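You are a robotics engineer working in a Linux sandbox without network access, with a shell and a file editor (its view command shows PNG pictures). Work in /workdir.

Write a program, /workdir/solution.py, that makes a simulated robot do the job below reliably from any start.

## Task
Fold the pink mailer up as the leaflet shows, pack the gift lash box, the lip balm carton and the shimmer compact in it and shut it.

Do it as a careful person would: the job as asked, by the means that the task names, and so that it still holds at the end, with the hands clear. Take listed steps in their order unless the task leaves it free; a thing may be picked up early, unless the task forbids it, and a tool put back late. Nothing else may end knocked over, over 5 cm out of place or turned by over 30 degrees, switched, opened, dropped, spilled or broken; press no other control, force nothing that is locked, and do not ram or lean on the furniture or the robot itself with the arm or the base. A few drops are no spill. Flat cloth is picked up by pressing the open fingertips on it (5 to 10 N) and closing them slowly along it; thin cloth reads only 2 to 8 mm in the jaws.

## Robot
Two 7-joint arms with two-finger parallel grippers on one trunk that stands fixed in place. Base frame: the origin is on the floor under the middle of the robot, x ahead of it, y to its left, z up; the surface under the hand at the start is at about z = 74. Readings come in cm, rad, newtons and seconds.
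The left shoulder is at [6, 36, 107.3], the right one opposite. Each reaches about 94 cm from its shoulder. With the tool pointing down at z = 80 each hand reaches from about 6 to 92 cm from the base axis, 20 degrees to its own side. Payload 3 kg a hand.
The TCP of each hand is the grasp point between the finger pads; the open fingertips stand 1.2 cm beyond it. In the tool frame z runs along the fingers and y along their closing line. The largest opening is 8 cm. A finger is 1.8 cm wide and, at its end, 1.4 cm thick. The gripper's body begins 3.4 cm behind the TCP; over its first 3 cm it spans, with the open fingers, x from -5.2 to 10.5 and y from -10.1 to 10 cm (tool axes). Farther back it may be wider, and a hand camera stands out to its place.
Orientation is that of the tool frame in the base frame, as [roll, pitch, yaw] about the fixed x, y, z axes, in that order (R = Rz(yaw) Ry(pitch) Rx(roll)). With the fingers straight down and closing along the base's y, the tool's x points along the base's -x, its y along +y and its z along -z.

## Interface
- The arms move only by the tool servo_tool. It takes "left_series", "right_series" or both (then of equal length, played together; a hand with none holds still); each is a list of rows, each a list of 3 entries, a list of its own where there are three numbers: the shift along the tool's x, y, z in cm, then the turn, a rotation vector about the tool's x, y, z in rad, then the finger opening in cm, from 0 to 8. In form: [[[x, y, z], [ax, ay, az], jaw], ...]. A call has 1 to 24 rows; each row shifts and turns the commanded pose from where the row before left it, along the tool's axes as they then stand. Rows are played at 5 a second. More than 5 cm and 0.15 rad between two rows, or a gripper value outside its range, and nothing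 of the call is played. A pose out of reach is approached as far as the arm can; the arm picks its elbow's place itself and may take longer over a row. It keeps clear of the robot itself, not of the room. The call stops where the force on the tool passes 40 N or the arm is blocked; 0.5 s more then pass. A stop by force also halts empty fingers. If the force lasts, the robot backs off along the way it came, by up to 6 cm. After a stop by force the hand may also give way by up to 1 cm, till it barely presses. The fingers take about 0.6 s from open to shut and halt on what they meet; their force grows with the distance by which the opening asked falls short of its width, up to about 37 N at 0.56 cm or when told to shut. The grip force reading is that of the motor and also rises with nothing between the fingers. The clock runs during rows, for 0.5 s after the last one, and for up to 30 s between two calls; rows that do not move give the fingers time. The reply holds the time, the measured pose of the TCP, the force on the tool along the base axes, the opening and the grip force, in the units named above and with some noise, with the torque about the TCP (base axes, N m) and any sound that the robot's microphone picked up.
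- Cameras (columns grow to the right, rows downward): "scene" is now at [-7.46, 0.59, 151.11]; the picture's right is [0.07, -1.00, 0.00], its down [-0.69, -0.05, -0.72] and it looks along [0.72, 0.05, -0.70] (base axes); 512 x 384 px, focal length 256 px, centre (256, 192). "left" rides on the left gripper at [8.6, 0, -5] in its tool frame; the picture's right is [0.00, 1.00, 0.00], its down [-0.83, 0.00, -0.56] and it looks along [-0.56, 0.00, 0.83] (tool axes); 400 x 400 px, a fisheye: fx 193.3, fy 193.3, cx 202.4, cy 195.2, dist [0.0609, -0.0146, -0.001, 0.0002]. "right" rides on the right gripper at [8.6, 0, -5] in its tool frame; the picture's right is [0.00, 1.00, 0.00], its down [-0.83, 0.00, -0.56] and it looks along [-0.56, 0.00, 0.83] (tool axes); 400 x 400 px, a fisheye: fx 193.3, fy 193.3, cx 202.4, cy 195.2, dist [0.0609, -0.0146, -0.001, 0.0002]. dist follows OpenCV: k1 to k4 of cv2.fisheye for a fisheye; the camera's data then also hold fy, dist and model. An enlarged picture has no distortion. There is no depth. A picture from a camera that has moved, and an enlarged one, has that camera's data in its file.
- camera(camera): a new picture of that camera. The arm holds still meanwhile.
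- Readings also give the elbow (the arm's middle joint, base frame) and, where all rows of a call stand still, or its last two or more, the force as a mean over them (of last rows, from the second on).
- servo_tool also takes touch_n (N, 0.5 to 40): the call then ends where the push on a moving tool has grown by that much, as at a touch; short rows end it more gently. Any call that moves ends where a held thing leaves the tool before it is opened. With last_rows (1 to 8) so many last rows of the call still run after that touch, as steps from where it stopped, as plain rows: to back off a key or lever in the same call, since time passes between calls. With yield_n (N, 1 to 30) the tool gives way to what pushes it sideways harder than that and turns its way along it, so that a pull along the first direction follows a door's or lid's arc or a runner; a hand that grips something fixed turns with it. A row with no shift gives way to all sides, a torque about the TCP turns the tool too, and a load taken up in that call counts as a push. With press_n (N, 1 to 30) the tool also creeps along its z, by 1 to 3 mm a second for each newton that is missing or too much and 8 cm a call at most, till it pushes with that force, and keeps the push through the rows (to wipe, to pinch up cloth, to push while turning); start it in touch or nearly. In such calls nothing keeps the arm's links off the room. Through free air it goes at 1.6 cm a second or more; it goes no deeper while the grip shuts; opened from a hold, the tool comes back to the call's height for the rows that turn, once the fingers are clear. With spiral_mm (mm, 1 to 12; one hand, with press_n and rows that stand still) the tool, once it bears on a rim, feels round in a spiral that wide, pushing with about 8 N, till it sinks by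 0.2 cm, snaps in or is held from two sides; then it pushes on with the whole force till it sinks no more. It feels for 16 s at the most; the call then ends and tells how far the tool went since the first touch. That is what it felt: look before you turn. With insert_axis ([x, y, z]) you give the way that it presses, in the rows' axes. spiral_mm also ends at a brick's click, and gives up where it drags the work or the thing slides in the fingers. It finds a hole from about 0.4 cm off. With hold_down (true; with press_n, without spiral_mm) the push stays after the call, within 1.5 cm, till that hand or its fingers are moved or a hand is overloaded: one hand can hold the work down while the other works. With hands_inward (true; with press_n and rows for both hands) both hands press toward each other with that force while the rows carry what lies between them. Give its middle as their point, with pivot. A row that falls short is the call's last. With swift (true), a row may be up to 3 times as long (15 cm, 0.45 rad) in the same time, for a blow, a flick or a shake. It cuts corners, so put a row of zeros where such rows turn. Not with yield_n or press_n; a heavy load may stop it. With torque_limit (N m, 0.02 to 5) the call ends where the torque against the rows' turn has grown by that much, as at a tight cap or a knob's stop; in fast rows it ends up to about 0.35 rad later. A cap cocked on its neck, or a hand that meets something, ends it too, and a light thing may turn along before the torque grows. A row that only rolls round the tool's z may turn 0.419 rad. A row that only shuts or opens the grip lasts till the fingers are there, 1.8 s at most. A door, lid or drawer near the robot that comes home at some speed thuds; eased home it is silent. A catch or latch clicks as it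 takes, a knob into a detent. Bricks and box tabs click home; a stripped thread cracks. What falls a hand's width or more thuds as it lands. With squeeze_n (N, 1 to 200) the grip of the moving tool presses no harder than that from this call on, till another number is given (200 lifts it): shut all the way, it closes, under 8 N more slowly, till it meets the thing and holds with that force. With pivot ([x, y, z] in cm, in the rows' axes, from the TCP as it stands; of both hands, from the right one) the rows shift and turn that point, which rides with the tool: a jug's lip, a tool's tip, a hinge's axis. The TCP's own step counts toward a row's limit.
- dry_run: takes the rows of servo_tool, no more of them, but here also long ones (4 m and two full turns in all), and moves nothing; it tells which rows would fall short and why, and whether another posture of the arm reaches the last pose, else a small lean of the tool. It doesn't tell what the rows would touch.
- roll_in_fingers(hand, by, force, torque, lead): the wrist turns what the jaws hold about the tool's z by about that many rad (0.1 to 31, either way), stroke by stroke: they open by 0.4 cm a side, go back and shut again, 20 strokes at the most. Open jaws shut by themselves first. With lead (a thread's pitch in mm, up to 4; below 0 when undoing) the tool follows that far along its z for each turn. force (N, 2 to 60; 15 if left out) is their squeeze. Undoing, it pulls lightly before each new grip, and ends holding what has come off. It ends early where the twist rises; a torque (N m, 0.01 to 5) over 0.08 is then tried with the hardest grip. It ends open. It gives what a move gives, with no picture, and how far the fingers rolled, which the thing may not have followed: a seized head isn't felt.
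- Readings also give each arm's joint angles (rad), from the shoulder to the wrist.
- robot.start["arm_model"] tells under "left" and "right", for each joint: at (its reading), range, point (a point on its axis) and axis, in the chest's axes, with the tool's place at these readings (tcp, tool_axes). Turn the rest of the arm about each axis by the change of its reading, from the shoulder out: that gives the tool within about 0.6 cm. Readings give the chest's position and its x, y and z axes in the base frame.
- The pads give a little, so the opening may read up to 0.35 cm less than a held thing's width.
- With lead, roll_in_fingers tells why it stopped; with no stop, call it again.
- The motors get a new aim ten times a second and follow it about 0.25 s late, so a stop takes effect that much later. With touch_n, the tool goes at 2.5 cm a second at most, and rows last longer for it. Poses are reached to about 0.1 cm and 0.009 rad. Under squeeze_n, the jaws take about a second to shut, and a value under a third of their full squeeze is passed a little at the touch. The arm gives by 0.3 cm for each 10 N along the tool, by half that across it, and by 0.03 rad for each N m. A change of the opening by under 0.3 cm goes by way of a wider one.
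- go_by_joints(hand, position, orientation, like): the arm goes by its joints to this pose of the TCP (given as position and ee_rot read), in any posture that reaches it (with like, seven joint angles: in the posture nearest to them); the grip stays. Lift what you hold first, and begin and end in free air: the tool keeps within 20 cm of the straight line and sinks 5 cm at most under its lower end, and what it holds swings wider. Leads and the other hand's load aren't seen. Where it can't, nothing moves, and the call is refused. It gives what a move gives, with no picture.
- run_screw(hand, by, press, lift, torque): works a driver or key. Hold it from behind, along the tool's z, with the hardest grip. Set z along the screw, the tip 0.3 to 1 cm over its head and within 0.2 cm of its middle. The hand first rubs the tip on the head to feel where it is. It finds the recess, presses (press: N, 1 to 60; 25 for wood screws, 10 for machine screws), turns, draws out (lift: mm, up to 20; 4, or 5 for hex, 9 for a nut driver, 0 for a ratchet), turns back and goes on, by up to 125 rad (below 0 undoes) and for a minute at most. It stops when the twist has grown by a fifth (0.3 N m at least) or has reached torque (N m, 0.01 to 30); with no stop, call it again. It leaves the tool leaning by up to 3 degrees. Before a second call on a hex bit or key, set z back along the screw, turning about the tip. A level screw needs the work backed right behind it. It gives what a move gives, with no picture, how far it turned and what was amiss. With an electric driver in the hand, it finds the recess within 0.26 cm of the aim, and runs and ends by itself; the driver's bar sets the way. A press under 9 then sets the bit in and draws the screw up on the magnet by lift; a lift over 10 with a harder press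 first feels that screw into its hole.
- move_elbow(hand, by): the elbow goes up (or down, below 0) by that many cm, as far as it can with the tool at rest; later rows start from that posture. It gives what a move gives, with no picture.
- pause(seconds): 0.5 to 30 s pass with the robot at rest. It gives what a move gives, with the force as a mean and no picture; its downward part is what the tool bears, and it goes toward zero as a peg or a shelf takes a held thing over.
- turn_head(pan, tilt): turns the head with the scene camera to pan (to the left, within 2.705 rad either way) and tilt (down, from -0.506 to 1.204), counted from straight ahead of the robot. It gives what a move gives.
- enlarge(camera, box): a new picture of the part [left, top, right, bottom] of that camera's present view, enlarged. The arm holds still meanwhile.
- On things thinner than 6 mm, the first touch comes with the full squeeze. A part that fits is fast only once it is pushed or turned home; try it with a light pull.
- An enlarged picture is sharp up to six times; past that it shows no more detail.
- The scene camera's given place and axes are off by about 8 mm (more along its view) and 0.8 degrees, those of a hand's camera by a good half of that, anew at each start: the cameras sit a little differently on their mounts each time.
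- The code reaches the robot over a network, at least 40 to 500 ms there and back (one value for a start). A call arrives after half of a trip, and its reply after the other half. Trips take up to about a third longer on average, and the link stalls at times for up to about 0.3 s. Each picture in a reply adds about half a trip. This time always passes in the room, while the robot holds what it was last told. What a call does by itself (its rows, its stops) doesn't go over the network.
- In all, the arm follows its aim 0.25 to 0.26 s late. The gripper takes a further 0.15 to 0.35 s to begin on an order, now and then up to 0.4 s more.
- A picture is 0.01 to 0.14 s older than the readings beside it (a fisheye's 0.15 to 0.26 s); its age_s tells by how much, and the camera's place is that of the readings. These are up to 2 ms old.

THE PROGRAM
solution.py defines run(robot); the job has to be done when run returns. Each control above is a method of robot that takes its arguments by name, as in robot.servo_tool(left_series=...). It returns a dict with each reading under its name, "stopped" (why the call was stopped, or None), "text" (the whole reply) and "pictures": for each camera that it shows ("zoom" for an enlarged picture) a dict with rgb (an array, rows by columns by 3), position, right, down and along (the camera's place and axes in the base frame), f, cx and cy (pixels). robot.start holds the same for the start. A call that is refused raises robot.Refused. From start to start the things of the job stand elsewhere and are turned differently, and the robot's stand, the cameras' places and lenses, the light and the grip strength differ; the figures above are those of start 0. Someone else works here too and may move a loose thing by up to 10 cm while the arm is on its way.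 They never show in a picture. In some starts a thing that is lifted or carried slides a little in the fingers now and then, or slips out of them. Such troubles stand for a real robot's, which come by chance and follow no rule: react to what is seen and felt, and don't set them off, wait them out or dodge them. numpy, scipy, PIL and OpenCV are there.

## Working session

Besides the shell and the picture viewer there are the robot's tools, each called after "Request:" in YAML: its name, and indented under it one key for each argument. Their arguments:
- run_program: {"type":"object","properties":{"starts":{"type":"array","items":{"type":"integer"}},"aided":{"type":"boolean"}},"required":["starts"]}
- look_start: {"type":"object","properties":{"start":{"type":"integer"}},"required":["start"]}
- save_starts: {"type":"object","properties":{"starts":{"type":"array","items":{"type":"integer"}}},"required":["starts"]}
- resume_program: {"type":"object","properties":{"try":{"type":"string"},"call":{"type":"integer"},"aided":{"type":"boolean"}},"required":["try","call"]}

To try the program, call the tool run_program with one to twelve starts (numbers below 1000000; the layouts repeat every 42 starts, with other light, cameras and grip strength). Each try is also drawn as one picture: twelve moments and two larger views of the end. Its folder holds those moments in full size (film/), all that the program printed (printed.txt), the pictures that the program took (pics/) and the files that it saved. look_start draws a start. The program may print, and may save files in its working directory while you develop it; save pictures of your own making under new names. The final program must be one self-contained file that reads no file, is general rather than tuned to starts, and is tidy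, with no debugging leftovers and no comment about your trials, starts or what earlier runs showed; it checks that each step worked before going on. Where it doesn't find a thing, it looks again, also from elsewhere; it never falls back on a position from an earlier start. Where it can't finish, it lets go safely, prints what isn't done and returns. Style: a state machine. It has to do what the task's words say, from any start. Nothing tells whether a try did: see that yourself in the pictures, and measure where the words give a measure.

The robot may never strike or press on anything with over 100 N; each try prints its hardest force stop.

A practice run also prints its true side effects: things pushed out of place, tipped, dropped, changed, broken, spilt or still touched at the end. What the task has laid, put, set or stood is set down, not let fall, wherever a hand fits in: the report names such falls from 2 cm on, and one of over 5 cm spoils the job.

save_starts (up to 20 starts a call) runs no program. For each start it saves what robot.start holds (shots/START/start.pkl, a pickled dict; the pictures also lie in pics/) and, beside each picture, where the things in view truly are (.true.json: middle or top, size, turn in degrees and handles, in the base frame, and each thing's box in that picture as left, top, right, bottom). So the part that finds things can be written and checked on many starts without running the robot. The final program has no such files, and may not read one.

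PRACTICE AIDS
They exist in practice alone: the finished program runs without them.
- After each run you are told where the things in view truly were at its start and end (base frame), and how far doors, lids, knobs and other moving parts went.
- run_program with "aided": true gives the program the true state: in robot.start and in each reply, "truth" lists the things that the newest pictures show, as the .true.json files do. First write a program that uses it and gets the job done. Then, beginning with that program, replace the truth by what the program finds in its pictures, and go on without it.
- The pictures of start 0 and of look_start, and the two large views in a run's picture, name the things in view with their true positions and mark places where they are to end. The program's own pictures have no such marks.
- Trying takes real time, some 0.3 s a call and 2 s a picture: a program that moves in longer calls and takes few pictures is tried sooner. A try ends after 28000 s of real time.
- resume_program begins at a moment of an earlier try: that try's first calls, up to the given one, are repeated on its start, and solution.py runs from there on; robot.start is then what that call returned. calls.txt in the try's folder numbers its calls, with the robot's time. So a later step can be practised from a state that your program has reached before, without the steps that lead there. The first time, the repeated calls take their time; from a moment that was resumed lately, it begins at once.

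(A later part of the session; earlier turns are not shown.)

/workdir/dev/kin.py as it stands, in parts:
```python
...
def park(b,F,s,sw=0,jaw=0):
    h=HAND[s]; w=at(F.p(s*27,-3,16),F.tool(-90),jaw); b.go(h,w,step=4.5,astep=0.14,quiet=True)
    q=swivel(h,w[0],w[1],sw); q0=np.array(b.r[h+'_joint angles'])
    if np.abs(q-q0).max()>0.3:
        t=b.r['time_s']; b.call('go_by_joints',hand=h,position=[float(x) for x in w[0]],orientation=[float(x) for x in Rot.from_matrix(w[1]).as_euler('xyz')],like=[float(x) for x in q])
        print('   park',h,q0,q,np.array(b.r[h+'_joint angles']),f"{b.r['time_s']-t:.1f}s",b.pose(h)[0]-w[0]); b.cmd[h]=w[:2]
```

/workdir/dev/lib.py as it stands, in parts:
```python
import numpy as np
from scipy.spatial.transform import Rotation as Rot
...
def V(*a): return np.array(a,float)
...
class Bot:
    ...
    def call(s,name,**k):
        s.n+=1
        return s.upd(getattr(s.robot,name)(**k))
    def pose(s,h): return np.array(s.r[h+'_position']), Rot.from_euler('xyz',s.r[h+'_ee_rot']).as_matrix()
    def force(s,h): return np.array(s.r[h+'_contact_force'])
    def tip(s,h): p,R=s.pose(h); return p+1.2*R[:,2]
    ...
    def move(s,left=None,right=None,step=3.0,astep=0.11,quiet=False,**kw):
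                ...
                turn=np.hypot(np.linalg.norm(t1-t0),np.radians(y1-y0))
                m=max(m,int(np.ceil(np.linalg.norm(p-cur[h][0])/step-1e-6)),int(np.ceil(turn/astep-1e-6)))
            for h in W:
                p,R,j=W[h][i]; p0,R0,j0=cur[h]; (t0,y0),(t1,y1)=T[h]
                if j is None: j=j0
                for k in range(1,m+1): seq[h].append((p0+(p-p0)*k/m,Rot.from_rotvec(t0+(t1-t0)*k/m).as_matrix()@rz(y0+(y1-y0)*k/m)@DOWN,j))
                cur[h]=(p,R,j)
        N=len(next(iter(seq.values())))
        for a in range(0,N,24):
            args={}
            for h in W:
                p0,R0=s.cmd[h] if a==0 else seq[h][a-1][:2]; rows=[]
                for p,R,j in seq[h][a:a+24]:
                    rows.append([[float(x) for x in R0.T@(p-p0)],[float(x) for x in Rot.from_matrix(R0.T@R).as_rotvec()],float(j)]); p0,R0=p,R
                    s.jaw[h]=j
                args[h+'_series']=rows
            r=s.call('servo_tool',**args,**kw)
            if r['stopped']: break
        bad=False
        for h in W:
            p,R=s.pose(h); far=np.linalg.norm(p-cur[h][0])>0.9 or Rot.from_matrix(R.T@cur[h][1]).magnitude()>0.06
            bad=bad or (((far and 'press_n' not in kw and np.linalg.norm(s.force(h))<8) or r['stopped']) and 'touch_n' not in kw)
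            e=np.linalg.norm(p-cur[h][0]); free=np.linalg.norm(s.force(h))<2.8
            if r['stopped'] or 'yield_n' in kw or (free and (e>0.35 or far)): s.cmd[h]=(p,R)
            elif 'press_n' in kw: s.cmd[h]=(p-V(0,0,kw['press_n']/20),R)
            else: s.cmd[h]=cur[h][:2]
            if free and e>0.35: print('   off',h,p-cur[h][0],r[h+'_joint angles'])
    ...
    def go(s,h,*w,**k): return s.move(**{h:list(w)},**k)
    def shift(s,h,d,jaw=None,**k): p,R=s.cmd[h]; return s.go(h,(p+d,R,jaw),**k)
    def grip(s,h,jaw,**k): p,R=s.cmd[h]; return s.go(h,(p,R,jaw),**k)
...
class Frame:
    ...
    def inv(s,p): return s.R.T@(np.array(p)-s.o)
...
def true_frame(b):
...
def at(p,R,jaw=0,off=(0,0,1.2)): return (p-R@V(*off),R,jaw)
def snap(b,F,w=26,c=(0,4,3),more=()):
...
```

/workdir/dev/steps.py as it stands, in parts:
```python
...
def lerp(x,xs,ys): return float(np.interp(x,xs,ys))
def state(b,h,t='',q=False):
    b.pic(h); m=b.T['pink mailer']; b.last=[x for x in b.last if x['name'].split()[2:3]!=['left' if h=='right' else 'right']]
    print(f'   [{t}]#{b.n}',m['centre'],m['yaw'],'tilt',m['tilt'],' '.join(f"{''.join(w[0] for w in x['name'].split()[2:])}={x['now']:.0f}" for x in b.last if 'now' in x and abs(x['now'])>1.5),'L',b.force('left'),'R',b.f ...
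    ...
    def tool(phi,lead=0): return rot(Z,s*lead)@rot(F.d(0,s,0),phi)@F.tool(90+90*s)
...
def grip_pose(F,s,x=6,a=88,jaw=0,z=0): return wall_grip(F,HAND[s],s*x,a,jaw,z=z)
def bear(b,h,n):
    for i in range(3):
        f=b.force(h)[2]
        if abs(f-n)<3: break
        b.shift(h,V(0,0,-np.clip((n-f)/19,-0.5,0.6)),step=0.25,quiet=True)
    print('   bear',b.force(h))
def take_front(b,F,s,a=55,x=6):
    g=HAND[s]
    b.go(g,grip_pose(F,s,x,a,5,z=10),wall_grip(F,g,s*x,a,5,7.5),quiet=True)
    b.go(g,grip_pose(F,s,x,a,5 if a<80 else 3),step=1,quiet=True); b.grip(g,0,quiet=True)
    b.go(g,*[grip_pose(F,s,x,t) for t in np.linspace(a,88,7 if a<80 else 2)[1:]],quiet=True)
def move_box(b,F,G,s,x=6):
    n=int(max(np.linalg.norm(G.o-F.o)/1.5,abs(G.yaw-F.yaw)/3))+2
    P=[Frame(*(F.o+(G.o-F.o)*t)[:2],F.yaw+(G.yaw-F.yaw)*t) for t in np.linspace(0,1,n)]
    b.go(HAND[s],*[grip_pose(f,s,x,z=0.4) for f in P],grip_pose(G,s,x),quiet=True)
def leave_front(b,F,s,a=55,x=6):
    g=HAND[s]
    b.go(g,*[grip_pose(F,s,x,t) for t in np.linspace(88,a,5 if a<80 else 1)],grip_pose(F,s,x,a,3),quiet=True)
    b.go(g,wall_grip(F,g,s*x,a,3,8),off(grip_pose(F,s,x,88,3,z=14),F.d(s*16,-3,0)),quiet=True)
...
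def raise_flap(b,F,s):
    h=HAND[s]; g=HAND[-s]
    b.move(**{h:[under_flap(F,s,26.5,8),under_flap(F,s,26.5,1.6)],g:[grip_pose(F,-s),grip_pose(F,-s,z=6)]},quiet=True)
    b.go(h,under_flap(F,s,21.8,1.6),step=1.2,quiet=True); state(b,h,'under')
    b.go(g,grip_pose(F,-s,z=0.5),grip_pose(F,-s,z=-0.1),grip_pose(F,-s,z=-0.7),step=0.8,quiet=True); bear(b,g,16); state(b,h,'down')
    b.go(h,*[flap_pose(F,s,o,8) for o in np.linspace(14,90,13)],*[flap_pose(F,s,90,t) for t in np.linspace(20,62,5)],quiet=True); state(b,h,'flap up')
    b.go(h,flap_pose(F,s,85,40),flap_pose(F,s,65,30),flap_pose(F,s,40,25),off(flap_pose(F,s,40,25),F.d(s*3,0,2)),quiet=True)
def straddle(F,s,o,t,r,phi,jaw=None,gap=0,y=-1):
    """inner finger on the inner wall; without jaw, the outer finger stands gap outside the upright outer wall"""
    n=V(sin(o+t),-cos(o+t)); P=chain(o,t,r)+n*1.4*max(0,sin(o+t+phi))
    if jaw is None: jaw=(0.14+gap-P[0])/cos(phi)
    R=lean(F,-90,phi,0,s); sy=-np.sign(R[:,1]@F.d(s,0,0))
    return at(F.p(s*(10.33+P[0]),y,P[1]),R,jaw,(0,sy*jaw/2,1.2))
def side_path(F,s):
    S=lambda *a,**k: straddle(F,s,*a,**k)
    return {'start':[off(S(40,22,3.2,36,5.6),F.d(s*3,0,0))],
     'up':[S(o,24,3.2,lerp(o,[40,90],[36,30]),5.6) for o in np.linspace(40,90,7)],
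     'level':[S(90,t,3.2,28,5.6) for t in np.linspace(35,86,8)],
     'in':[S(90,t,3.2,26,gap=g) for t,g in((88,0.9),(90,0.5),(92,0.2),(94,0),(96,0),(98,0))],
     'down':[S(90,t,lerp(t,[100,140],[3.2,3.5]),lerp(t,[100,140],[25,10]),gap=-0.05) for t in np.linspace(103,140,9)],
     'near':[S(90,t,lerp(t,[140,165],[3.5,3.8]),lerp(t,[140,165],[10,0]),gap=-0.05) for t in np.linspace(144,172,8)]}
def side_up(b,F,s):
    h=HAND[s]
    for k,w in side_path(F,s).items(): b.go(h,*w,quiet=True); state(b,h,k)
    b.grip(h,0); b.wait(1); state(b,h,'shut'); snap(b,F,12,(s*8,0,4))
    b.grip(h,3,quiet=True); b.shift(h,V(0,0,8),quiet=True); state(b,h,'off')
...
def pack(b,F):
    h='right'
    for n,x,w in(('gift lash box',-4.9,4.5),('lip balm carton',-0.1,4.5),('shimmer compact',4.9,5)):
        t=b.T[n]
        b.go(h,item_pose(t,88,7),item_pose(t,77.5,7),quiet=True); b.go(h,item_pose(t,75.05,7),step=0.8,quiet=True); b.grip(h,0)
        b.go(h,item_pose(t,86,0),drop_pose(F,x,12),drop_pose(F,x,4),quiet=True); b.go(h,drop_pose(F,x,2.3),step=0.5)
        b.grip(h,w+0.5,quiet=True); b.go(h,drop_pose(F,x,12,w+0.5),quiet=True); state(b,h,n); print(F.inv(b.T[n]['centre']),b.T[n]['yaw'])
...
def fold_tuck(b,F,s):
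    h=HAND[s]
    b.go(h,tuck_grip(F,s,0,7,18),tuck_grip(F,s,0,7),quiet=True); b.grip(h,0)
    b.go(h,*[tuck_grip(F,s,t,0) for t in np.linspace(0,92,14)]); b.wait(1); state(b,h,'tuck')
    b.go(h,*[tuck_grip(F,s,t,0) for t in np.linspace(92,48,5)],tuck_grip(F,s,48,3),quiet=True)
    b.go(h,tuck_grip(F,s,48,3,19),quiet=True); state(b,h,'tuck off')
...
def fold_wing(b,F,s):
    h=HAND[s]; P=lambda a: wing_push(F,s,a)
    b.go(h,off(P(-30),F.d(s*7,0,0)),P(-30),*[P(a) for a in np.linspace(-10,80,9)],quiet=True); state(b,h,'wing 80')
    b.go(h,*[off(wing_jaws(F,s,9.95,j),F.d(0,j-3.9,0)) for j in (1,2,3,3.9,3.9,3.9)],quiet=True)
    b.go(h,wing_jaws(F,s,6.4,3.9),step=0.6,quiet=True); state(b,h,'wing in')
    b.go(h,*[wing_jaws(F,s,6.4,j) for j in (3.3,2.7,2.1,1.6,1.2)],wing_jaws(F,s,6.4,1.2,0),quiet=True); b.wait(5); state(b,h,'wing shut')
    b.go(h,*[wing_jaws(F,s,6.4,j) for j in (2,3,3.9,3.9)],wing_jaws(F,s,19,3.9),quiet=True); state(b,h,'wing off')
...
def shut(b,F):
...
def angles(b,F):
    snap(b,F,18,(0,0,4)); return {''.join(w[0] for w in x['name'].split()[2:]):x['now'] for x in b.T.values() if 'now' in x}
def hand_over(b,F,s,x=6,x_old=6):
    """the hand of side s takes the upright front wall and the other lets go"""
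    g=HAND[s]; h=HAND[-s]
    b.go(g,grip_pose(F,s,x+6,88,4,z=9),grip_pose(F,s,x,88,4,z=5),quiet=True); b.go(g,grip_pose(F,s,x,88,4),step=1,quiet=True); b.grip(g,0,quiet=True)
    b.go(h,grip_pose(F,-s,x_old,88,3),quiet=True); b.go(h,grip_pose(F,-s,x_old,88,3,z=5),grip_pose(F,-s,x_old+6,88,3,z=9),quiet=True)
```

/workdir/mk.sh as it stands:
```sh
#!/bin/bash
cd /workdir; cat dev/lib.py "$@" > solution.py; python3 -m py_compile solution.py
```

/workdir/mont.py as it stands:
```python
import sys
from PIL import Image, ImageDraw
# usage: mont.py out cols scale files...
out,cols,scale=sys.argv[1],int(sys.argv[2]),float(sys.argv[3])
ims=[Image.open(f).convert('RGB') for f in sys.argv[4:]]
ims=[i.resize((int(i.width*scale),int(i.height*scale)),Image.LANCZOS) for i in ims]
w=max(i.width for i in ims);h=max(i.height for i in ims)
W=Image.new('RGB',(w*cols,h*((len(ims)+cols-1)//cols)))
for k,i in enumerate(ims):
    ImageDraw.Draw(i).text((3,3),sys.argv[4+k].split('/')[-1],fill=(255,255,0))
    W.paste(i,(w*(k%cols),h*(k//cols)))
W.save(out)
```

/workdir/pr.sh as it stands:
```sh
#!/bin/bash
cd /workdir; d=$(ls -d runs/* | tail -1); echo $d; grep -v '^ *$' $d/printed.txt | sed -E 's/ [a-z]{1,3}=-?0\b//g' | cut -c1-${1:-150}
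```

View /tmp/m.png

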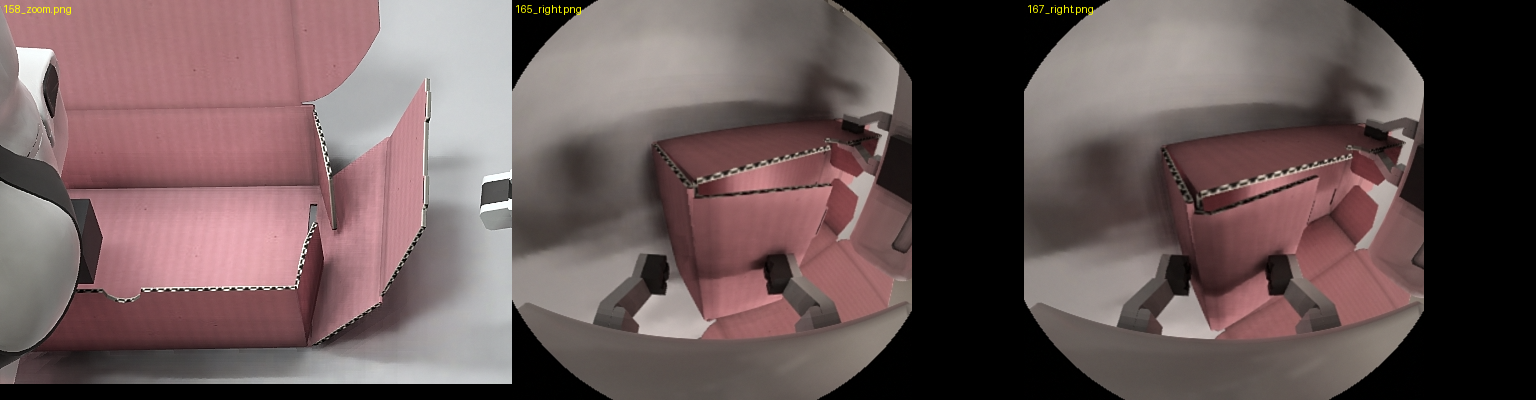

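```bash
cd /workdir && python3 - <<'E'
s=open('dev/lib.py').read()
old=s[s.index("        for a in range(0,N,24):"):s.index("        bad=False")]
new='''        a=0; base=dict(s.cmd)
        while a<N:
            args={}
            for h in W:
                p0,R0=base[h]; rows=[]
                for p,R,j in seq[h][a:a+24]:
                    rows.append([[float(x) for x in R0.T@(p-p0)],[float(x) for x in Rot.from_matrix(R0.T@R).as_rotvec()],float(j)]); p0,R0=p,R
                    s.jaw[h]=j
                args[h+'_series']=rows; base[h]=(p0,R0)
            r=s.call('servo_tool',**args,**kw)
            if r['stopped'] and 'left the tool' in r['stopped']:
                m=re.search(r'row (\\d+)',r['stopped']); print('   (left the tool)',m and m.group(1),len(rows))
                a+=min(int(m.group(1)),len(rows)) if m else len(rows); a=min(a,N-1); r['stopped']=None
                for h in W: base[h]=s.pose(h)
                continue
            if r['stopped']: break
            a+=24
'''
s=s.replace(old,new).replace("import numpy as np","import re\nimport numpy as np",1)
open('dev/lib.py','w').write(s)
E
cat > dev/e14.py <<'E'
def see(b,F,*a): snap(b,F,*a); F=true_frame(b); print(F,'call',b.n); return F
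def run_(robot):
    b=Bot(robot); b.jaw['left']=0; F=see(b,Frame(52.3,22.05,-90),16); b.cmd['left']=grip_pose(F,-1,z=-0.7)[:2]
    b.cmd['left']=(b.pose('left')[0]-V(0,0,b.force('left')[2]/20),b.pose('left')[1]); print(b.force('left'))
    side_up(b,F,1); park(b,F,1)
    if angles(b,F)['row']<80: return
    G=Frame(52,14,-90); move_box(b,F,G,-1); hand_over(b,G,1); park(b,G,-1); F=see(b,G)
    raise_flap(b,F,-1); print('call',b.n); side_up(b,F,-1); park(b,F,-1); leave_front(b,F,1,88)
    if angles(b,F)['low']<80: return
    park(b,F,1); F=see(b,F,40,(20,0,0))
    pack(b,F); park(b,F,1); F=see(b,F)
    take_front(b,F,-1,88); bear(b,'left',12); fold_tuck(b,F,1); fold_wing(b,F,1); park(b,F,1)
    hand_over(b,F,1,5); park(b,F,-1); bear(b,'right',12); fold_wing(b,F,-1); leave_front(b,F,1,88,5); park(b,F,-1); park(b,F,1); F=see(b,F)
    shut(b,F); park(b,F,1); snap(b,F,16)
E
./mk.sh dev/steps.py dev/kin.py dev/e14.py
```

```text
(no output)
```

Request:
resume_program:
  try: "037_start1"
  call: 124
  aided: true

```text
start 1: the program ran to its end; ended at 332 s after 24 calls; force stops 0; side effects: pr box front is still touched; picture: runs/038_start1/film.png
truly, at the start (base frame, cm): pink mailer middle [55.9, 10.0, 74.1], turned -86.0 degrees; gift lash box middle [69.8, -24.9, 75.4], turned -7.0 degrees; pink mailer inside top [56.3, 10.0, 74.3], turned -86.0 degrees; lip balm carton middle [61.1, -23.9, 75.4], turned -7.0 degrees; shimmer compact middle [52.4, -22.8, 75.4], turned -97.0 degrees; pink mailer left back ear middle [64.3, 23.5, 74.1], turned to 0.0 degrees (shut 90.0, open 0.0); pink mailer left lid wing middle [74.1, 23.0, 74.1], turned to 0.0 degrees (shut 90.0, open 0.0); pink mailer left outer wall middle [54.9, 23.4, 74.1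], turned to 0.0 degrees (shut 90.0, open 0.0); pink mailer left wall top middle [54.6, 26.9, 74.1], turned to 0.0 degrees (shut 90.0, open 0.0); pink mailer left inner wall middle [54.4, 30.3, 74.1], turned to 0.0 degrees (shut 90.0, open 0.0); pink mailer back wall middle [65.5, 10.7, 74.1], turned to -0.0 degrees (shut 90.0, open 0.0); pink mailer lid middle [74.8, 11.5, 74.1], turned to 0.0 degrees (shut 90.0, open 0.0); gift board middle [61.1, -23.9, 74.3], turned -97.0 degrees; pink mailer left front ear middle [45.6, 22.1, 74.1], turned to -0.0 degrees (shut 90.0, open 0.0); pink mailer tuck flap middle [83.8, 12.2, 74.1], turned to -0.0 degrees (shut 90.0, open 0.0); pink mailer front wall middle [46.5, 9.2, 74.1], turned to 0.0 degrees (shut 90.0, open 0.0)
truly, at the end (base frame, cm): pink mailer middle [52.3, 22.3, 74.2], turned -90.0 degrees; gift lash box middle [69.8, -24.9, 75.4], turned -7.0 degrees; pink mailer inside top [52.7, 22.3, 74.3], turned -90.0 degrees; lip balm carton middle [61.1, -23.9, 75.4], turned -7.0 degrees; shimmer compact middle [52.4, -22.8, 75.4], turned -97.0 degrees; pink mailer left front ear middle [48.6, 32.6, 77.3], turned to 82.6 degrees (shut 90.0, open 0.0); pink mailer front wall middle [45.8, 22.3, 77.3], turned to 86.8 degrees (shut 90.0, open 0.0); pink mailer left outer wall middle [52.4, 35.8, 74.2], turned to 0.2 degrees (shut 90.0, open 0.0); pink mailer left back ear middle [56.5, 33.2, 77.5], turned to 70.5 degrees (shut 90.0, open 0.0); pink mailer left wall top middle [52.4, 39.3, 74.2], turned to 1.0 degrees (shut 90.0, open 0.0); pink mailer back wall middle [59.1, 22.3, 77.3], turned to 82.5 degrees (shut 90.0, open 0.0); pink mailer right front ear middle [48.6, 12.0, 77.3], turned to 84.2 degrees (shut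 90.0, open 0.0); pink mailer left inner wall middle [52.4, 42.7, 74.3], turned to 0.2 degrees (shut 90.0, open 0.0); pink mailer lid middle [60.4, 22.2, 86.6], turned to -0.1 degrees (shut 90.0, open 0.0); pink mailer right wall top middle [52.3, 7.8, 79.3], turned to 34.3 degrees (shut 90.0, open 0.0); pink mailer left lid wing middle [60.4, 33.8, 86.7], turned to 1.2 degrees (shut 90.0, open 0.0)
truly, parts that move: pink mailer left back ear turns from 90 (shut) to 0 (open) degrees: 0 at the start, -41.4 to 125.8 on the way, 70.5 at the end; pink mailer left lid wing turns from 90 (shut) to 0 (open) degrees: 0 at the start, 0 to 12.7 on the way, 1.2 at the end; pink mailer left outer wall turns from 90 (shut) to 0 (open) degrees: 0 at the start, -10.1 to 0.7 on the way, 0.2 at the end; pink mailer left wall top turns from 90 (shut) to 0 (open) degrees: 0 at the start, 0 to 7.7 on the way, 1 at the end; pink mailer left inner wall turns from 90 (shut) to 0 (open) degrees: 0 at the start, 0 to 0.3 on the way, 0.2 at the end; pink mailer back wall turns from 90 (shut) to 0 (open) degrees: -0 at the start, -0 to 151.4 on the way, 82.5 at the end; pink mailer lid turns from 90 (shut) to 0 (open) degrees: 0 at the start, -2.5 to 7.8 on the way, -0.1 at the end; pink mailer left front ear turns from 90 (shut) to 0 (open) degrees: -0 at the start, -0 to 146.6 on the way, 82.6 at the end
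```

```bash
cd /workdir; ./pr.sh 220; ls runs/038_start1/pics
```

```text
runs/038_start1
   snap#2 [52.4, 22.3, 74.2] -90.0 tilt 0 lfe=83 fw=87 riw=1 rwt=18 lbe=70 row=43 rfe=83 lwt=1 bw=76 rbe=73
Frame(52.38,22.26,-90.32) call 2
[1.  0.9 7.6]
   [start]#4 [52.4, 22.3, 74.1] -90.0 tilt 0 fw=87 rwt=18 row=42 rfe=83 rbe=73 bw=76 L [ 1.7 -1.2  6.4] R [ 0.  -0.5  0.1] 
   [up]#6 [52.4, 22.3, 74.1] -90.0 tilt 0 riw=4 rwt=24 fw=87 row=88 rfe=89 rbe=89 bw=76 L [ 2.2 -1.8  7.5] R [1.1 0.4 0.7] 
   [level]#8 [52.4, 22.3, 74.1] -90.0 tilt 0 rwt=64 riw=14 row=90 rfe=90 fw=87 rbe=99 bw=77 L [ 0.1  0.9 10.1] R [ 0.6 -1.4  4.1] 
   [in]#10 [52.4, 22.3, 74.1] -90.0 tilt 0 rwt=63 riw=30 row=89 rfe=90 fw=87 rbe=96 bw=78 L [ 1.2 -0.3  6.9] R [0.5 0.1 4.5] 
   [down]#12 [52.4, 22.3, 74.1] -90.0 tilt 0 rwt=47 riw=89 row=90 rfe=90 rbe=93 fw=87 bw=78 L [ 1.2 -0.1  6.2] R [ 0.9 -1.2  8.3] 
   [near]#14 [52.4, 22.3, 74.1] -90.0 tilt 0 riw=113 rwt=46 row=90 rfe=90 rbe=90 fw=87 bw=80 L [0.  0.7 8. ] R [-3.3 -0.1 19.5] 
#15 t=320.2 r e [ 0.03 -0.14  0.77] 0.6d F [-3.4, -9.2, 16.3] w 0.97 
   [shut]#17 [52.4, 22.4, 74.1] -90.0 tilt 0 riw=122 row=90 rwt=58 rfe=90 rbe=90 fw=87 bw=82 L [1.1 1.9 8. ] R [-1.9 -7.8 16.9] 
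   snap#18 [52.4, 22.4, 74.1] -90.0 tilt 0 riw=121 row=90 rwt=58 rfe=90 rbe=90 lfe=83 fw=87 lbe=70 bw=82
   off right [-0.02 -0.17  0.76] [1.175, 0.801, -0.389, 1.721, 0.429, 0.703, 0.56]
   off right [ 0.07  0.   -0.76] [1.203, 0.663, -0.431, 1.752, 0.368, 0.801, 0.593]
   [off]#21 [52.3, 22.3, 74.2] -90.0 tilt 0 riw=70 fw=87 rwt=34 rfe=84 row=50 rbe=81 L [ 1.3 -0.2  6.3] R [-0.1 -0.8  0.2] 
   park right [ 1.23  0.23 -0.6   2.27  0.21  0.69  0.49] [ 0.63  0.19 -0.    2.28  0.    0.67  0.63] [ 0.62  0.19  0.01  2.27 -0.    0.68  0.64] 2.1s [ 0.01 -0.01 -0.01]
   snap#24 [52.3, 22.3, 74.2] -90.0 tilt 0 lfe=83 fw=87 lbe=70 lwt=1 bw=82 rfe=84 rwt=34 llw=1
159_zoom.json
159_zoom.png
160_scene.json
160_scene.png
161_zoom.json
161_zoom.png
163_right.json
163_right.png
165_right.json
165_right.png
167_right.json
167_right.png
169_right.json
169_right.png
172_right.json
172_right.png
174_right.json
174_right.png
177_right.json
177_right.png
178_zoom.json
178_zoom.png
181_right.json
181_right.png
184_zoom.json
184_zoom.png
```

```bash
cd /workdir && python3 mont.py /tmp/m.png 2 1.4 runs/038_start1/pics/178_zoom.png runs/038_start1/pics/177_right.png runs/038_start1/pics/174_right.png runs/038_start1/pics/184_zoom.png
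```

```text
(no output)
```

View /tmp/m.png

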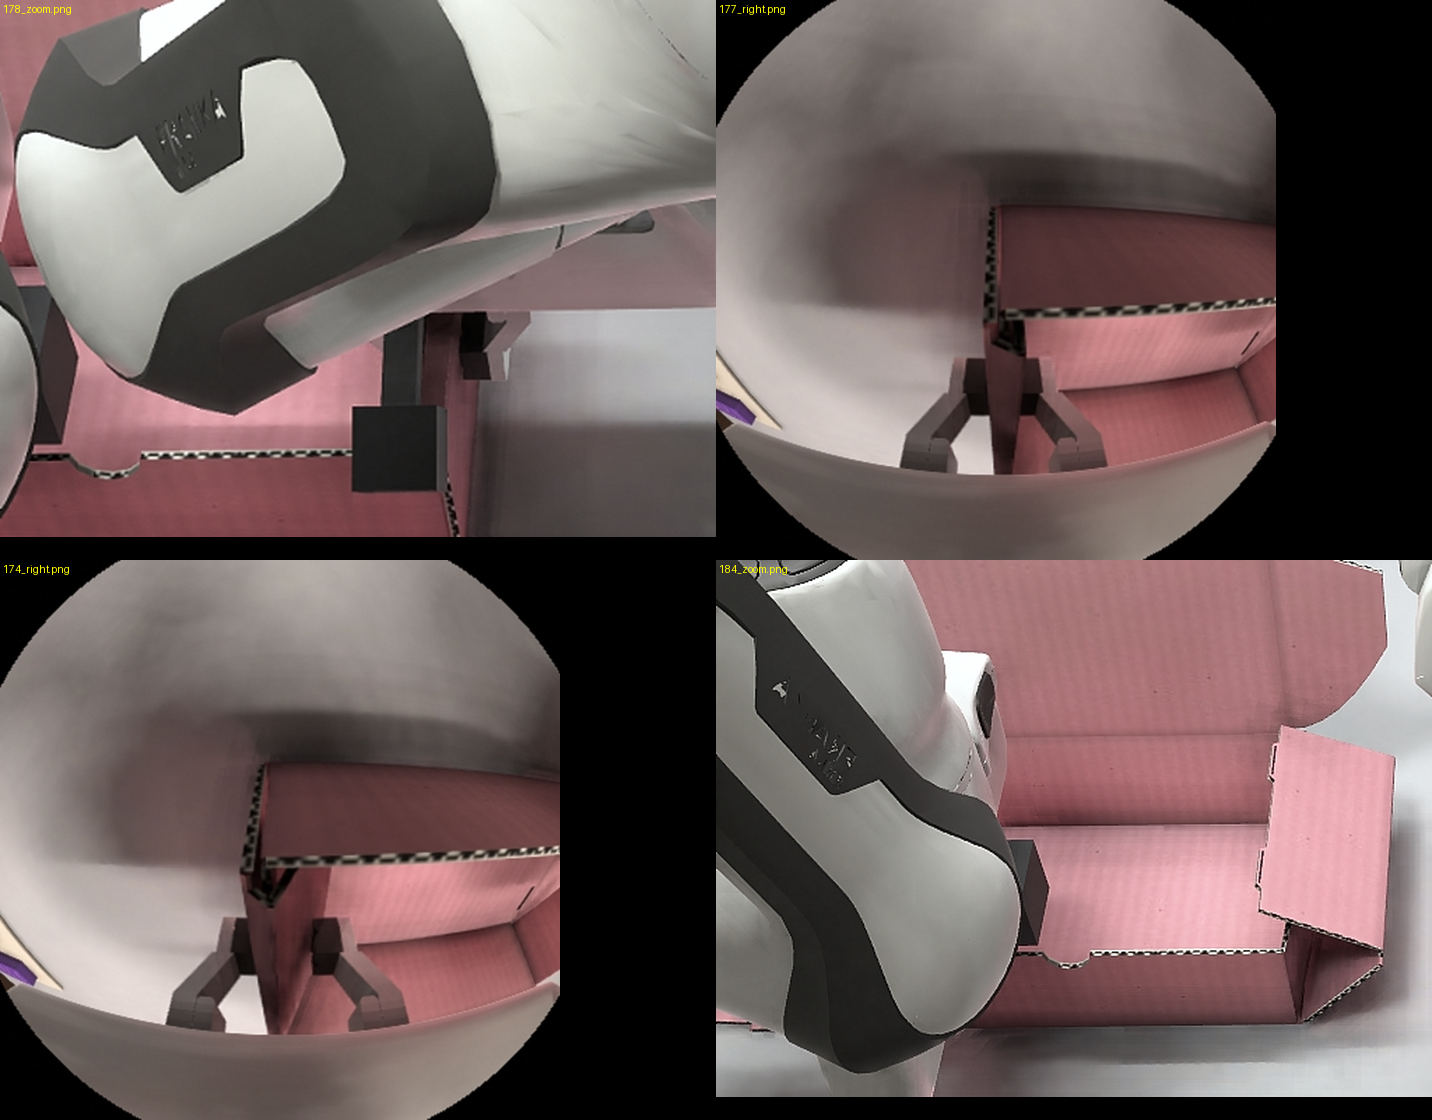

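```bash
cd /workdir
cat > dev/e15.py <<'E'
def see(b,F,*a): snap(b,F,*a); F=true_frame(b); print(F,'call',b.n); return F
def run_(robot):
    b=Bot(robot); b.jaw['left']=0; F=see(b,Frame(52.3,22.05,-90),16)
    b.cmd['left']=(b.pose('left')[0]-V(0,0,b.force('left')[2]/20),b.pose('left')[1])
    h='right'; s=1
    P=side_path(F,s)
    b.go(h,*[w for k in ('start','up','level','in','down') for w in P[k]],quiet=True); state(b,h,'down')
    b.go(h,*P['near'],quiet=True); state(b,h,'near'); print(F.inv(b.tip(h)),b.r['right_width'],b.r['right_finger_force'],b.r['right_ft_torque'])
    def show(t): state(b,h,t); print('      tip',F.inv(b.tip(h)),'w',b.r['right_width'],b.r['right_finger_force'],b.r['right_ft_torque'])
    def down(n,lim):
        for i in range(n):
            if b.force(h)[2]>lim: break
            b.shift(h,V(0,0,-0.3),step=0.15,quiet=True); show('down')
    p,R=b.cmd[h]; q=F.inv(p)
    b.go(h,(F.p(10.47-0.8,q[1],q[2]),R,1.6),quiet=True); show('1.6')
    down(6,27)
    b.go(h,(F.p(10.0,q[1],F.inv(b.cmd[h][0])[2]),R,0.85),quiet=True); show('0.85')
    down(3,31)
    b.grip(h,0); show('shut'); b.grip(h,1.2); show('1.2'); down(3,31); b.grip(h,0); show('shut')
    b.grip(h,3,quiet=True); show('open'); b.shift(h,V(0,0,8),quiet=True); state(b,h,'off'); park(b,F,1); snap(b,F,10,(8,0,3))
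E
./mk.sh dev/steps.py dev/kin.py dev/e15.py
```

```text
(no output)
```

Request:
resume_program:
  try: "037_start1"
  call: 124
  aided: true

```text
start 1: the program ran to its end; ended at 341 s after 34 calls; force stops 1, the hardest at 42 N; side effects: pr box front is still touched; pr box right side is still touched; pr box right inner is still touched; pr box right roll is still touched; picture: runs/039_start1/film.png
truly, at the start (base frame, cm): pink mailer middle [55.9, 10.0, 74.1], turned -86.0 degrees; gift lash box middle [69.8, -24.9, 75.4], turned -7.0 degrees; pink mailer inside top [56.3, 10.0, 74.3], turned -86.0 degrees; lip balm carton middle [61.1, -23.9, 75.4], turned -7.0 degrees; shimmer compact middle [52.4, -22.8, 75.4], turned -97.0 degrees; pink mailer left back ear middle [64.3, 23.5, 74.1], turned to 0.0 degrees (shut 90.0, open 0.0); pink mailer left lid wing middle [74.1, 23.0, 74.1], turned to 0.0 degrees (shut 90.0, open 0.0); pink mailer left outer wall middle [54.9, 23.4, 74.1], turned to 0.0 degrees (shut 90.0, open 0.0); pink mailer left wall top middle [54.6, 26.9, 74.1], turned to 0.0 degrees (shut 90.0, open 0.0); pink mailer left inner wall middle [54.4, 30.3, 74.1], turned to 0.0 degrees (shut 90.0, open 0.0); pink mailer back wall middle [65.5, 10.7, 74.1], turned to -0.0 degrees (shut 90.0, open 0.0); pink mailer lid middle [74.8, 11.5, 74.1], turned to 0.0 degrees (shut 90.0, open 0.0); gift board middle [61.1, -23.9, 74.3], turned -97.0 degrees; pink mailer left front ear middle [45.6, 22.1, 74.1], turned to -0.0 degrees (shut 90.0, open 0.0); pink mailer tuck flap middle [83.8, 12.2, 74.1], turned to -0.0 degrees (shut 90.0, open 0.0); pink mailer front wall middle [46.5, 9.2, 74.1], turned to 0.0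 degrees (shut 90.0, open 0.0)
truly, at the end (base frame, cm): pink mailer middle [52.5, 22.5, 74.2], turned -90.0 degrees; gift lash box middle [69.8, -24.9, 75.4], turned -7.0 degrees; pink mailer inside top [52.9, 22.5, 74.3], turned -90.0 degrees; lip balm carton middle [61.1, -23.9, 75.4], turned -7.0 degrees; pink mailer right inner wall middle [52.6, 13.0, 77.6], turned to 107.1 degrees (shut 90.0, open 0.0); pink mailer right outer wall middle [52.6, 12.1, 77.3], turned to 89.7 degrees (shut 90.0, open 0.0); pink mailer right front ear middle [48.8, 12.5, 77.4], turned to 89.6 degrees (shut 90.0, open 0.0); pink mailer right wall top middle [52.6, 12.5, 80.6], turned to 69.2 degrees (shut 90.0, open 0.0); pink mailer right back ear middle [56.5, 12.5, 77.5], turned to 89.6 degrees (shut 90.0, open 0.0); pink mailer left front ear middle [48.7, 32.8, 77.4], turned to 82.5 degrees (shut 90.0, open 0.0); pink mailer front wall middle [45.9, 22.5, 77.3], turned to 86.0 degrees (shut 90.0, open 0.0); pink mailer left outer wall middle [52.5, 36.0, 74.2], turned to 0.3 degrees (shut 90.0, open 0.0); pink mailer left back ear middle [56.6, 33.4, 77.5], turned to 70.5 degrees (shut 90.0, open 0.0); pink mailer back wall middle [59.3, 22.5, 77.3], turned to 83.6 degrees (shut 90.0, open 0.0); pink mailer right lid wing middle [60.4, 11.0, 86.7], turned to 0.0 degrees (shut 90.0, open 0.0); pink mailer left wall top middle [52.5, 39.5, 74.2], turned to 1.0 degrees (shut 90.0, open 0.0)
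truly, parts that move: pink mailer left back ear turns from 90 (shut) to 0 (open) degrees: 0 at the start, 0 to 70.5 on the way, 70.5 at the end; pink mailer left lid wing turns from 90 (shut) to 0 (open) degrees: 0 at the start, 0 to 0 on the way, 0 at the end; pink mailer left outer wall turns from 90 (shut) to 0 (open) degrees: 0 at the start, 0 to 0.3 on the way, 0.3 at the end; pink mailer left wall top turns from 90 (shut) to 0 (open) degrees: 0 at the start, 0 to 1.1 on the way, 1 at the end; pink mailer left inner wall turns from 90 (shut) to 0 (open) degrees: 0 at the start, 0 to 0.2 on the way, 0.2 at the end; pink mailer back wall turns from 90 (shut) to 0 (open) degrees: -0 at the start, -0 to 83.8 on the way, 83.6 at the end; pink mailer lid turns from 90 (shut) to 0 (open) degrees: 0 at the start, -0.1 to 0 on the way, -0.1 at the end; pink mailer left front ear turns from 90 (shut) to 0 (open) degrees: -0 at the start, -0 to 82.6 on the way, 82.5 at the end
```

```bash
cd /workdir; ./pr.sh 220
```

```text
runs/039_start1
   snap#2 [52.4, 22.3, 74.2] -90.0 tilt 0 lfe=83 fw=87 riw=1 rwt=18 lbe=70 row=43 rfe=83 lwt=1 bw=76 rbe=73
Frame(52.38,22.26,-90.32) call 2
   (left the tool) 23 23
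   [down]#6 [52.4, 22.4, 74.2] -90.0 tilt 0 riw=93 rwt=46 row=90 rfe=90 rbe=91 fw=87 bw=79 L [-1.3  1.8  2.8] R [ 0.3 -1.   6. ] 
   [near]#8 [52.4, 22.4, 74.2] -90.0 tilt 0 riw=115 row=90 rwt=47 rfe=90 rbe=90 fw=87 bw=80 L [-1.   1.8  0.2] R [-0.4 -1.4 18. ] 
[ 9.43 -0.95  3.59] 1.89 32.5 [0.2, -0.01, -0.04]
   [1.6]#10 [52.4, 22.4, 74.1] -90.0 tilt 0 riw=114 row=90 rwt=54 rfe=90 rbe=90 fw=87 bw=82 L [ 0.9  1.  -3.8] R [ 0.9 -2.2 11.2] 
      tip [ 9.56 -0.93  3.26] w 1.67 7.2 [0.17, 0.02, 0.07]
   (left the tool) 1 2
   [down]#13 [52.4, 22.4, 74.2] -90.0 tilt 0 riw=118 row=90 rfe=90 rwt=53 rbe=90 fw=86 bw=82 L [ 0.1 -1.5  0.9] R [0.1 1.6 0.5] 
      tip [ 9.71 -0.91  2.56] w 1.65 0.8 [0.03, -0.07, 0.0]
   [down]#15 [52.4, 22.4, 74.2] -90.0 tilt 0 riw=118 row=90 rfe=90 rwt=54 rbe=90 fw=87 bw=82 L [-0.5 -1.6  0.4] R [-0.9  0.6  3.7] 
      tip [ 9.69 -0.94  2.35] w 1.65 1.1 [0.01, -0.1, -0.03]
   [down]#17 [52.4, 22.4, 74.2] -90.0 tilt 0 riw=115 row=90 rfe=90 rwt=56 rbe=90 fw=86 bw=83 L [ 1.3 -2.2 -1.2] R [-2.3 -0.9  8.2] 
      tip [ 9.64 -0.9   2.32] w 1.62 0.4 [-0.01, -0.14, -0.01]
   [down]#19 [52.4, 22.4, 74.2] -90.0 tilt 0 riw=107 row=90 rfe=90 rwt=64 rbe=90 fw=86 bw=83 L [ 1.3 -1.2 -1.6] R [-2.5 -0.5 13.5] 
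      tip [ 9.57 -0.9   2.24] w 1.62 0.5 [0.07, -0.14, -0.01]
   [down]#21 [52.4, 22.4, 74.2] -90.0 tilt 0 riw=101 row=90 rfe=90 rwt=70 rbe=90 fw=86 bw=83 L [ 1.9 -0.9 -4. ] R [-5.5 -1.4 19.3] 
      tip [ 9.55 -0.88  2.19] w 1.67 1.6 [-0.06, -0.19, 0.05]
   [down]#23 [52.4, 22.4, 74.2] -90.0 tilt 0 riw=96 row=90 rfe=90 rwt=74 rbe=90 fw=86 bw=84 L [ 0.2 -0.3  1.5] R [-6.4 -2.6 23.5] 
      tip [ 9.52 -0.83  2.13] w 1.71 4.0 [-0.1, -0.29, 0.04]
   [0.85]#25 [52.4, 22.4, 74.2] -90.0 tilt 0 riw=99 row=89 rfe=90 rwt=73 rbe=90 fw=86 bw=84 L [ 0.7 -2.2 -1.3] R [-5.5  2.6 22.1] 
      tip [ 9.65 -0.82  2.13] w 1.44 38.5 [-0.03, -0.75, 0.01]
   [down]#27 [52.4, 22.4, 74.2] -90.0 tilt 0 riw=100 row=89 rfe=90 rwt=73 rbe=90 fw=86 bw=84 L [ 0.5 -0.5 -1.4] R [-5.7 -2.6 30.9] 
      tip [ 9.67 -0.8   2.14] w 1.43 26.4 [-0.1, 0.85, 0.13]
   [down]#29 [52.4, 22.4, 74.2] -90.0 tilt 0 riw=101 row=89 rfe=90 rwt=72 rbe=90 fw=86 bw=84 L [ 3.1 -1.5 -4.4] R [-9.2 -5.  36.8] 
      tip [ 9.67 -0.79  2.15] w 1.42 26.6 [0.01, 0.82, 0.02]
#30 t=335.8 r e [0.22 0.3  1.81] 0.7d F [-9.7, -5.2, 35.0] w 1.33 
   [shut]#31 [52.4, 22.4, 74.2] -90.0 tilt 0 riw=103 row=90 rfe=90 rwt=72 rbe=90 fw=86 bw=84 L [ 3.7 -0.4 -4.1] R [-9.7 -5.2 35. ] 
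      tip [ 9.69 -0.77  2.15] w 1.33 44.8 [-0.2, -0.68, -0.19]
   off right [0.27 0.22 1.92] [1.18, 0.836, -0.396, 1.703, 0.464, 0.688, 0.538]
#32 t=339.2 r e [0.27 0.22 1.92] 0.6d F [-0.3, 1.5, 1.1] w 1.22 
   [1.2]#33 [52.4, 22.4, 74.2] -90.0 tilt 0 riw=111 row=90 rfe=90 rwt=66 rbe=90 fw=86 bw=84 L [-0.6 -2.1  1. ] R [-0.3  1.5  1.1] 
      tip [ 9.77 -0.73  2.26] w 1.22 1.1 [-0.02, -0.01, 0.02]
#34 t=340.9 r e [0.09 0.09 0.25] 0.4d F [-0.5, 0.1, 0.5] w 1.23 stopped in row 2 (right hand): the force on the tool passed its limit 
chest axes: [[1.0, 0.0, 0.0], [0.0, 1.0, 0.0001], [0.0, -0.0001, 1.0]]
head pan, tilt: [-0.014, 0.831]
stops so far: 1, the hardest at 42 N
stopped in row 2 (right hand): the force on the tool passed its limit at 42 N (the readings are from after the stop); the commanded pose is now the measured one
ABORT
```

```bash
cd /workdir && cat > dev/e15.py <<'E'
def see(b,F,*a): snap(b,F,*a); F=true_frame(b); print(F,'call',b.n); return F
def run_(robot):
    b=Bot(robot); b.jaw['left']=0; F=see(b,Frame(52.3,22.05,-90),16)
    b.cmd['left']=(b.pose('left')[0]-V(0,0,b.force('left')[2]/20),b.pose('left')[1])
    h='right'; s=1
    P=side_path(F,s)
    def show(t): state(b,h,t); print('      tip',F.inv(b.tip(h)),'w',b.r['right_width'],b.r['right_finger_force'],b.r['right_ft_torque'])
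    S=lambda *a,**k: straddle(F,s,*a,**k)
    b.go(h,*[w for k in ('start','up','level','in') for w in P[k]],quiet=True)
    b.go(h,*[S(90,t,lerp(t,[100,145],[3.2,4.4]),lerp(t,[100,145],[25,4]),gap=0.05) for t in np.linspace(103,145,11)],quiet=True); show('145')
    J=lambda j,z,gap=0.05: at(F.p(s*(10.47+gap-max(j,0.96)/2),-1,z),F.tool(-90),j)
    b.go(h,*[J(j,2.6) for j in (3.2,2.8,2.4,2.0,1.6,1.6)],quiet=True); show('1.6')
    b.go(h,*[J(j,2.6,0) for j in (1.25,0.9,0.9)],quiet=True); show('0.9')
    def down(n,lim):
        for i in range(n):
            if b.force(h)[2]>lim: break
            b.shift(h,V(0,0,-0.3),step=0.15,quiet=True); show('down')
    down(8,29)
    b.go(h,J(3,F.inv(b.cmd[h][0])[2]-1.2),quiet=True); show('open'); b.shift(h,V(0,0,8),quiet=True); state(b,h,'off'); park(b,F,1); snap(b,F,10,(8,0,3))
E
./mk.sh dev/steps.py dev/kin.py dev/e15.py
```

```text
(no output)
```

Request:
resume_program:
  try: "037_start1"
  call: 124
  aided: true

```text
start 1: the program ran to its end; ended at 341 s after 33 calls; force stops 0; side effects: pr box front is still touched; picture: runs/040_start1/film.png
truly, at the start (base frame, cm): pink mailer middle [55.9, 10.0, 74.1], turned -86.0 degrees; gift lash box middle [69.8, -24.9, 75.4], turned -7.0 degrees; pink mailer inside top [56.3, 10.0, 74.3], turned -86.0 degrees; lip balm carton middle [61.1, -23.9, 75.4], turned -7.0 degrees; shimmer compact middle [52.4, -22.8, 75.4], turned -97.0 degrees; pink mailer left back ear middle [64.3, 23.5, 74.1], turned to 0.0 degrees (shut 90.0, open 0.0); pink mailer left lid wing middle [74.1, 23.0, 74.1], turned to 0.0 degrees (shut 90.0, open 0.0); pink mailer left outer wall middle [54.9, 23.4, 74.1], turned to 0.0 degrees (shut 90.0, open 0.0); pink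 mailer left wall top middle [54.6, 26.9, 74.1], turned to 0.0 degrees (shut 90.0, open 0.0); pink mailer left inner wall middle [54.4, 30.3, 74.1], turned to 0.0 degrees (shut 90.0, open 0.0); pink mailer back wall middle [65.5, 10.7, 74.1], turned to -0.0 degrees (shut 90.0, open 0.0); pink mailer lid middle [74.8, 11.5, 74.1], turned to 0.0 degrees (shut 90.0, open 0.0); gift board middle [61.1, -23.9, 74.3], turned -97.0 degrees; pink mailer left front ear middle [45.6, 22.1, 74.1], turned to -0.0 degrees (shut 90.0, open 0.0); pink mailer tuck flap middle [83.8, 12.2, 74.1], turned to -0.0 degrees (shut 90.0, open 0.0); pink mailer front wall middle [46.5, 9.2, 74.1], turned to 0.0 degrees (shut 90.0, open 0.0)
truly, at the end (base frame, cm): pink mailer middle [52.4, 22.3, 74.2], turned -90.0 degrees; gift lash box middle [69.8, -24.9, 75.4], turned -7.0 degrees; pink mailer inside top [52.8, 22.3, 74.3], turned -90.0 degrees; lip balm carton middle [61.1, -23.9, 75.4], turned -7.0 degrees; shimmer compact middle [52.4, -22.8, 75.4], turned -97.0 degrees; pink mailer left front ear middle [48.7, 32.7, 77.4], turned to 82.6 degrees (shut 90.0, open 0.0); pink mailer front wall middle [45.8, 22.3, 77.3], turned to 85.9 degrees (shut 90.0, open 0.0); pink mailer left outer wall middle [52.4, 35.8, 74.2], turned to 0.2 degrees (shut 90.0, open 0.0); pink mailer left back ear middle [56.4, 33.3, 77.4], turned to 70.5 degrees (shut 90.0, open 0.0); pink mailer left wall top middle [52.4, 39.3, 74.2], turned to 1.0 degrees (shut 90.0, open 0.0); pink mailer back wall middle [59.1, 22.3, 77.3], turned to 84.5 degrees (shut 90.0, open 0.0); pink mailer right front ear middle [48.7, 12.3, 77.4], turned to 89.5 degrees (shut 90.0, open 0.0); pink mailer right inner wall middle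 [52.4, 12.7, 77.4], turned to 92.0 degrees (shut 90.0, open 0.0); pink mailer left inner wall middle [52.4, 42.8, 74.3], turned to 0.2 degrees (shut 90.0, open 0.0); pink mailer right wall top middle [52.5, 12.3, 80.5], turned to 87.3 degrees (shut 90.0, open 0.0); pink mailer lid middle [60.1, 22.3, 86.6], turned to 0.1 degrees (shut 90.0, open 0.0)
truly, parts that move: pink mailer left back ear turns from 90 (shut) to 0 (open) degrees: 0 at the start, 0 to 70.5 on the way, 70.5 at the end; pink mailer left lid wing turns from 90 (shut) to 0 (open) degrees: 0 at the start, 0 to 0 on the way, 0 at the end; pink mailer left outer wall turns from 90 (shut) to 0 (open) degrees: 0 at the start, 0 to 0.3 on the way, 0.2 at the end; pink mailer left wall top turns from 90 (shut) to 0 (open) degrees: 0 at the start, 0 to 1.1 on the way, 1 at the end; pink mailer left inner wall turns from 90 (shut) to 0 (open) degrees: 0 at the start, 0 to 0.2 on the way, 0.2 at the end; pink mailer back wall turns from 90 (shut) to 0 (open) degrees: -0 at the start, -0 to 84.5 on the way, 84.5 at the end; pink mailer lid turns from 90 (shut) to 0 (open) degrees: 0 at the start, -0.1 to 0.1 on the way, 0.1 at the end; pink mailer left front ear turns from 90 (shut) to 0 (open) degrees: -0 at the start, -0 to 82.6 on the way, 82.6 at the end
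```

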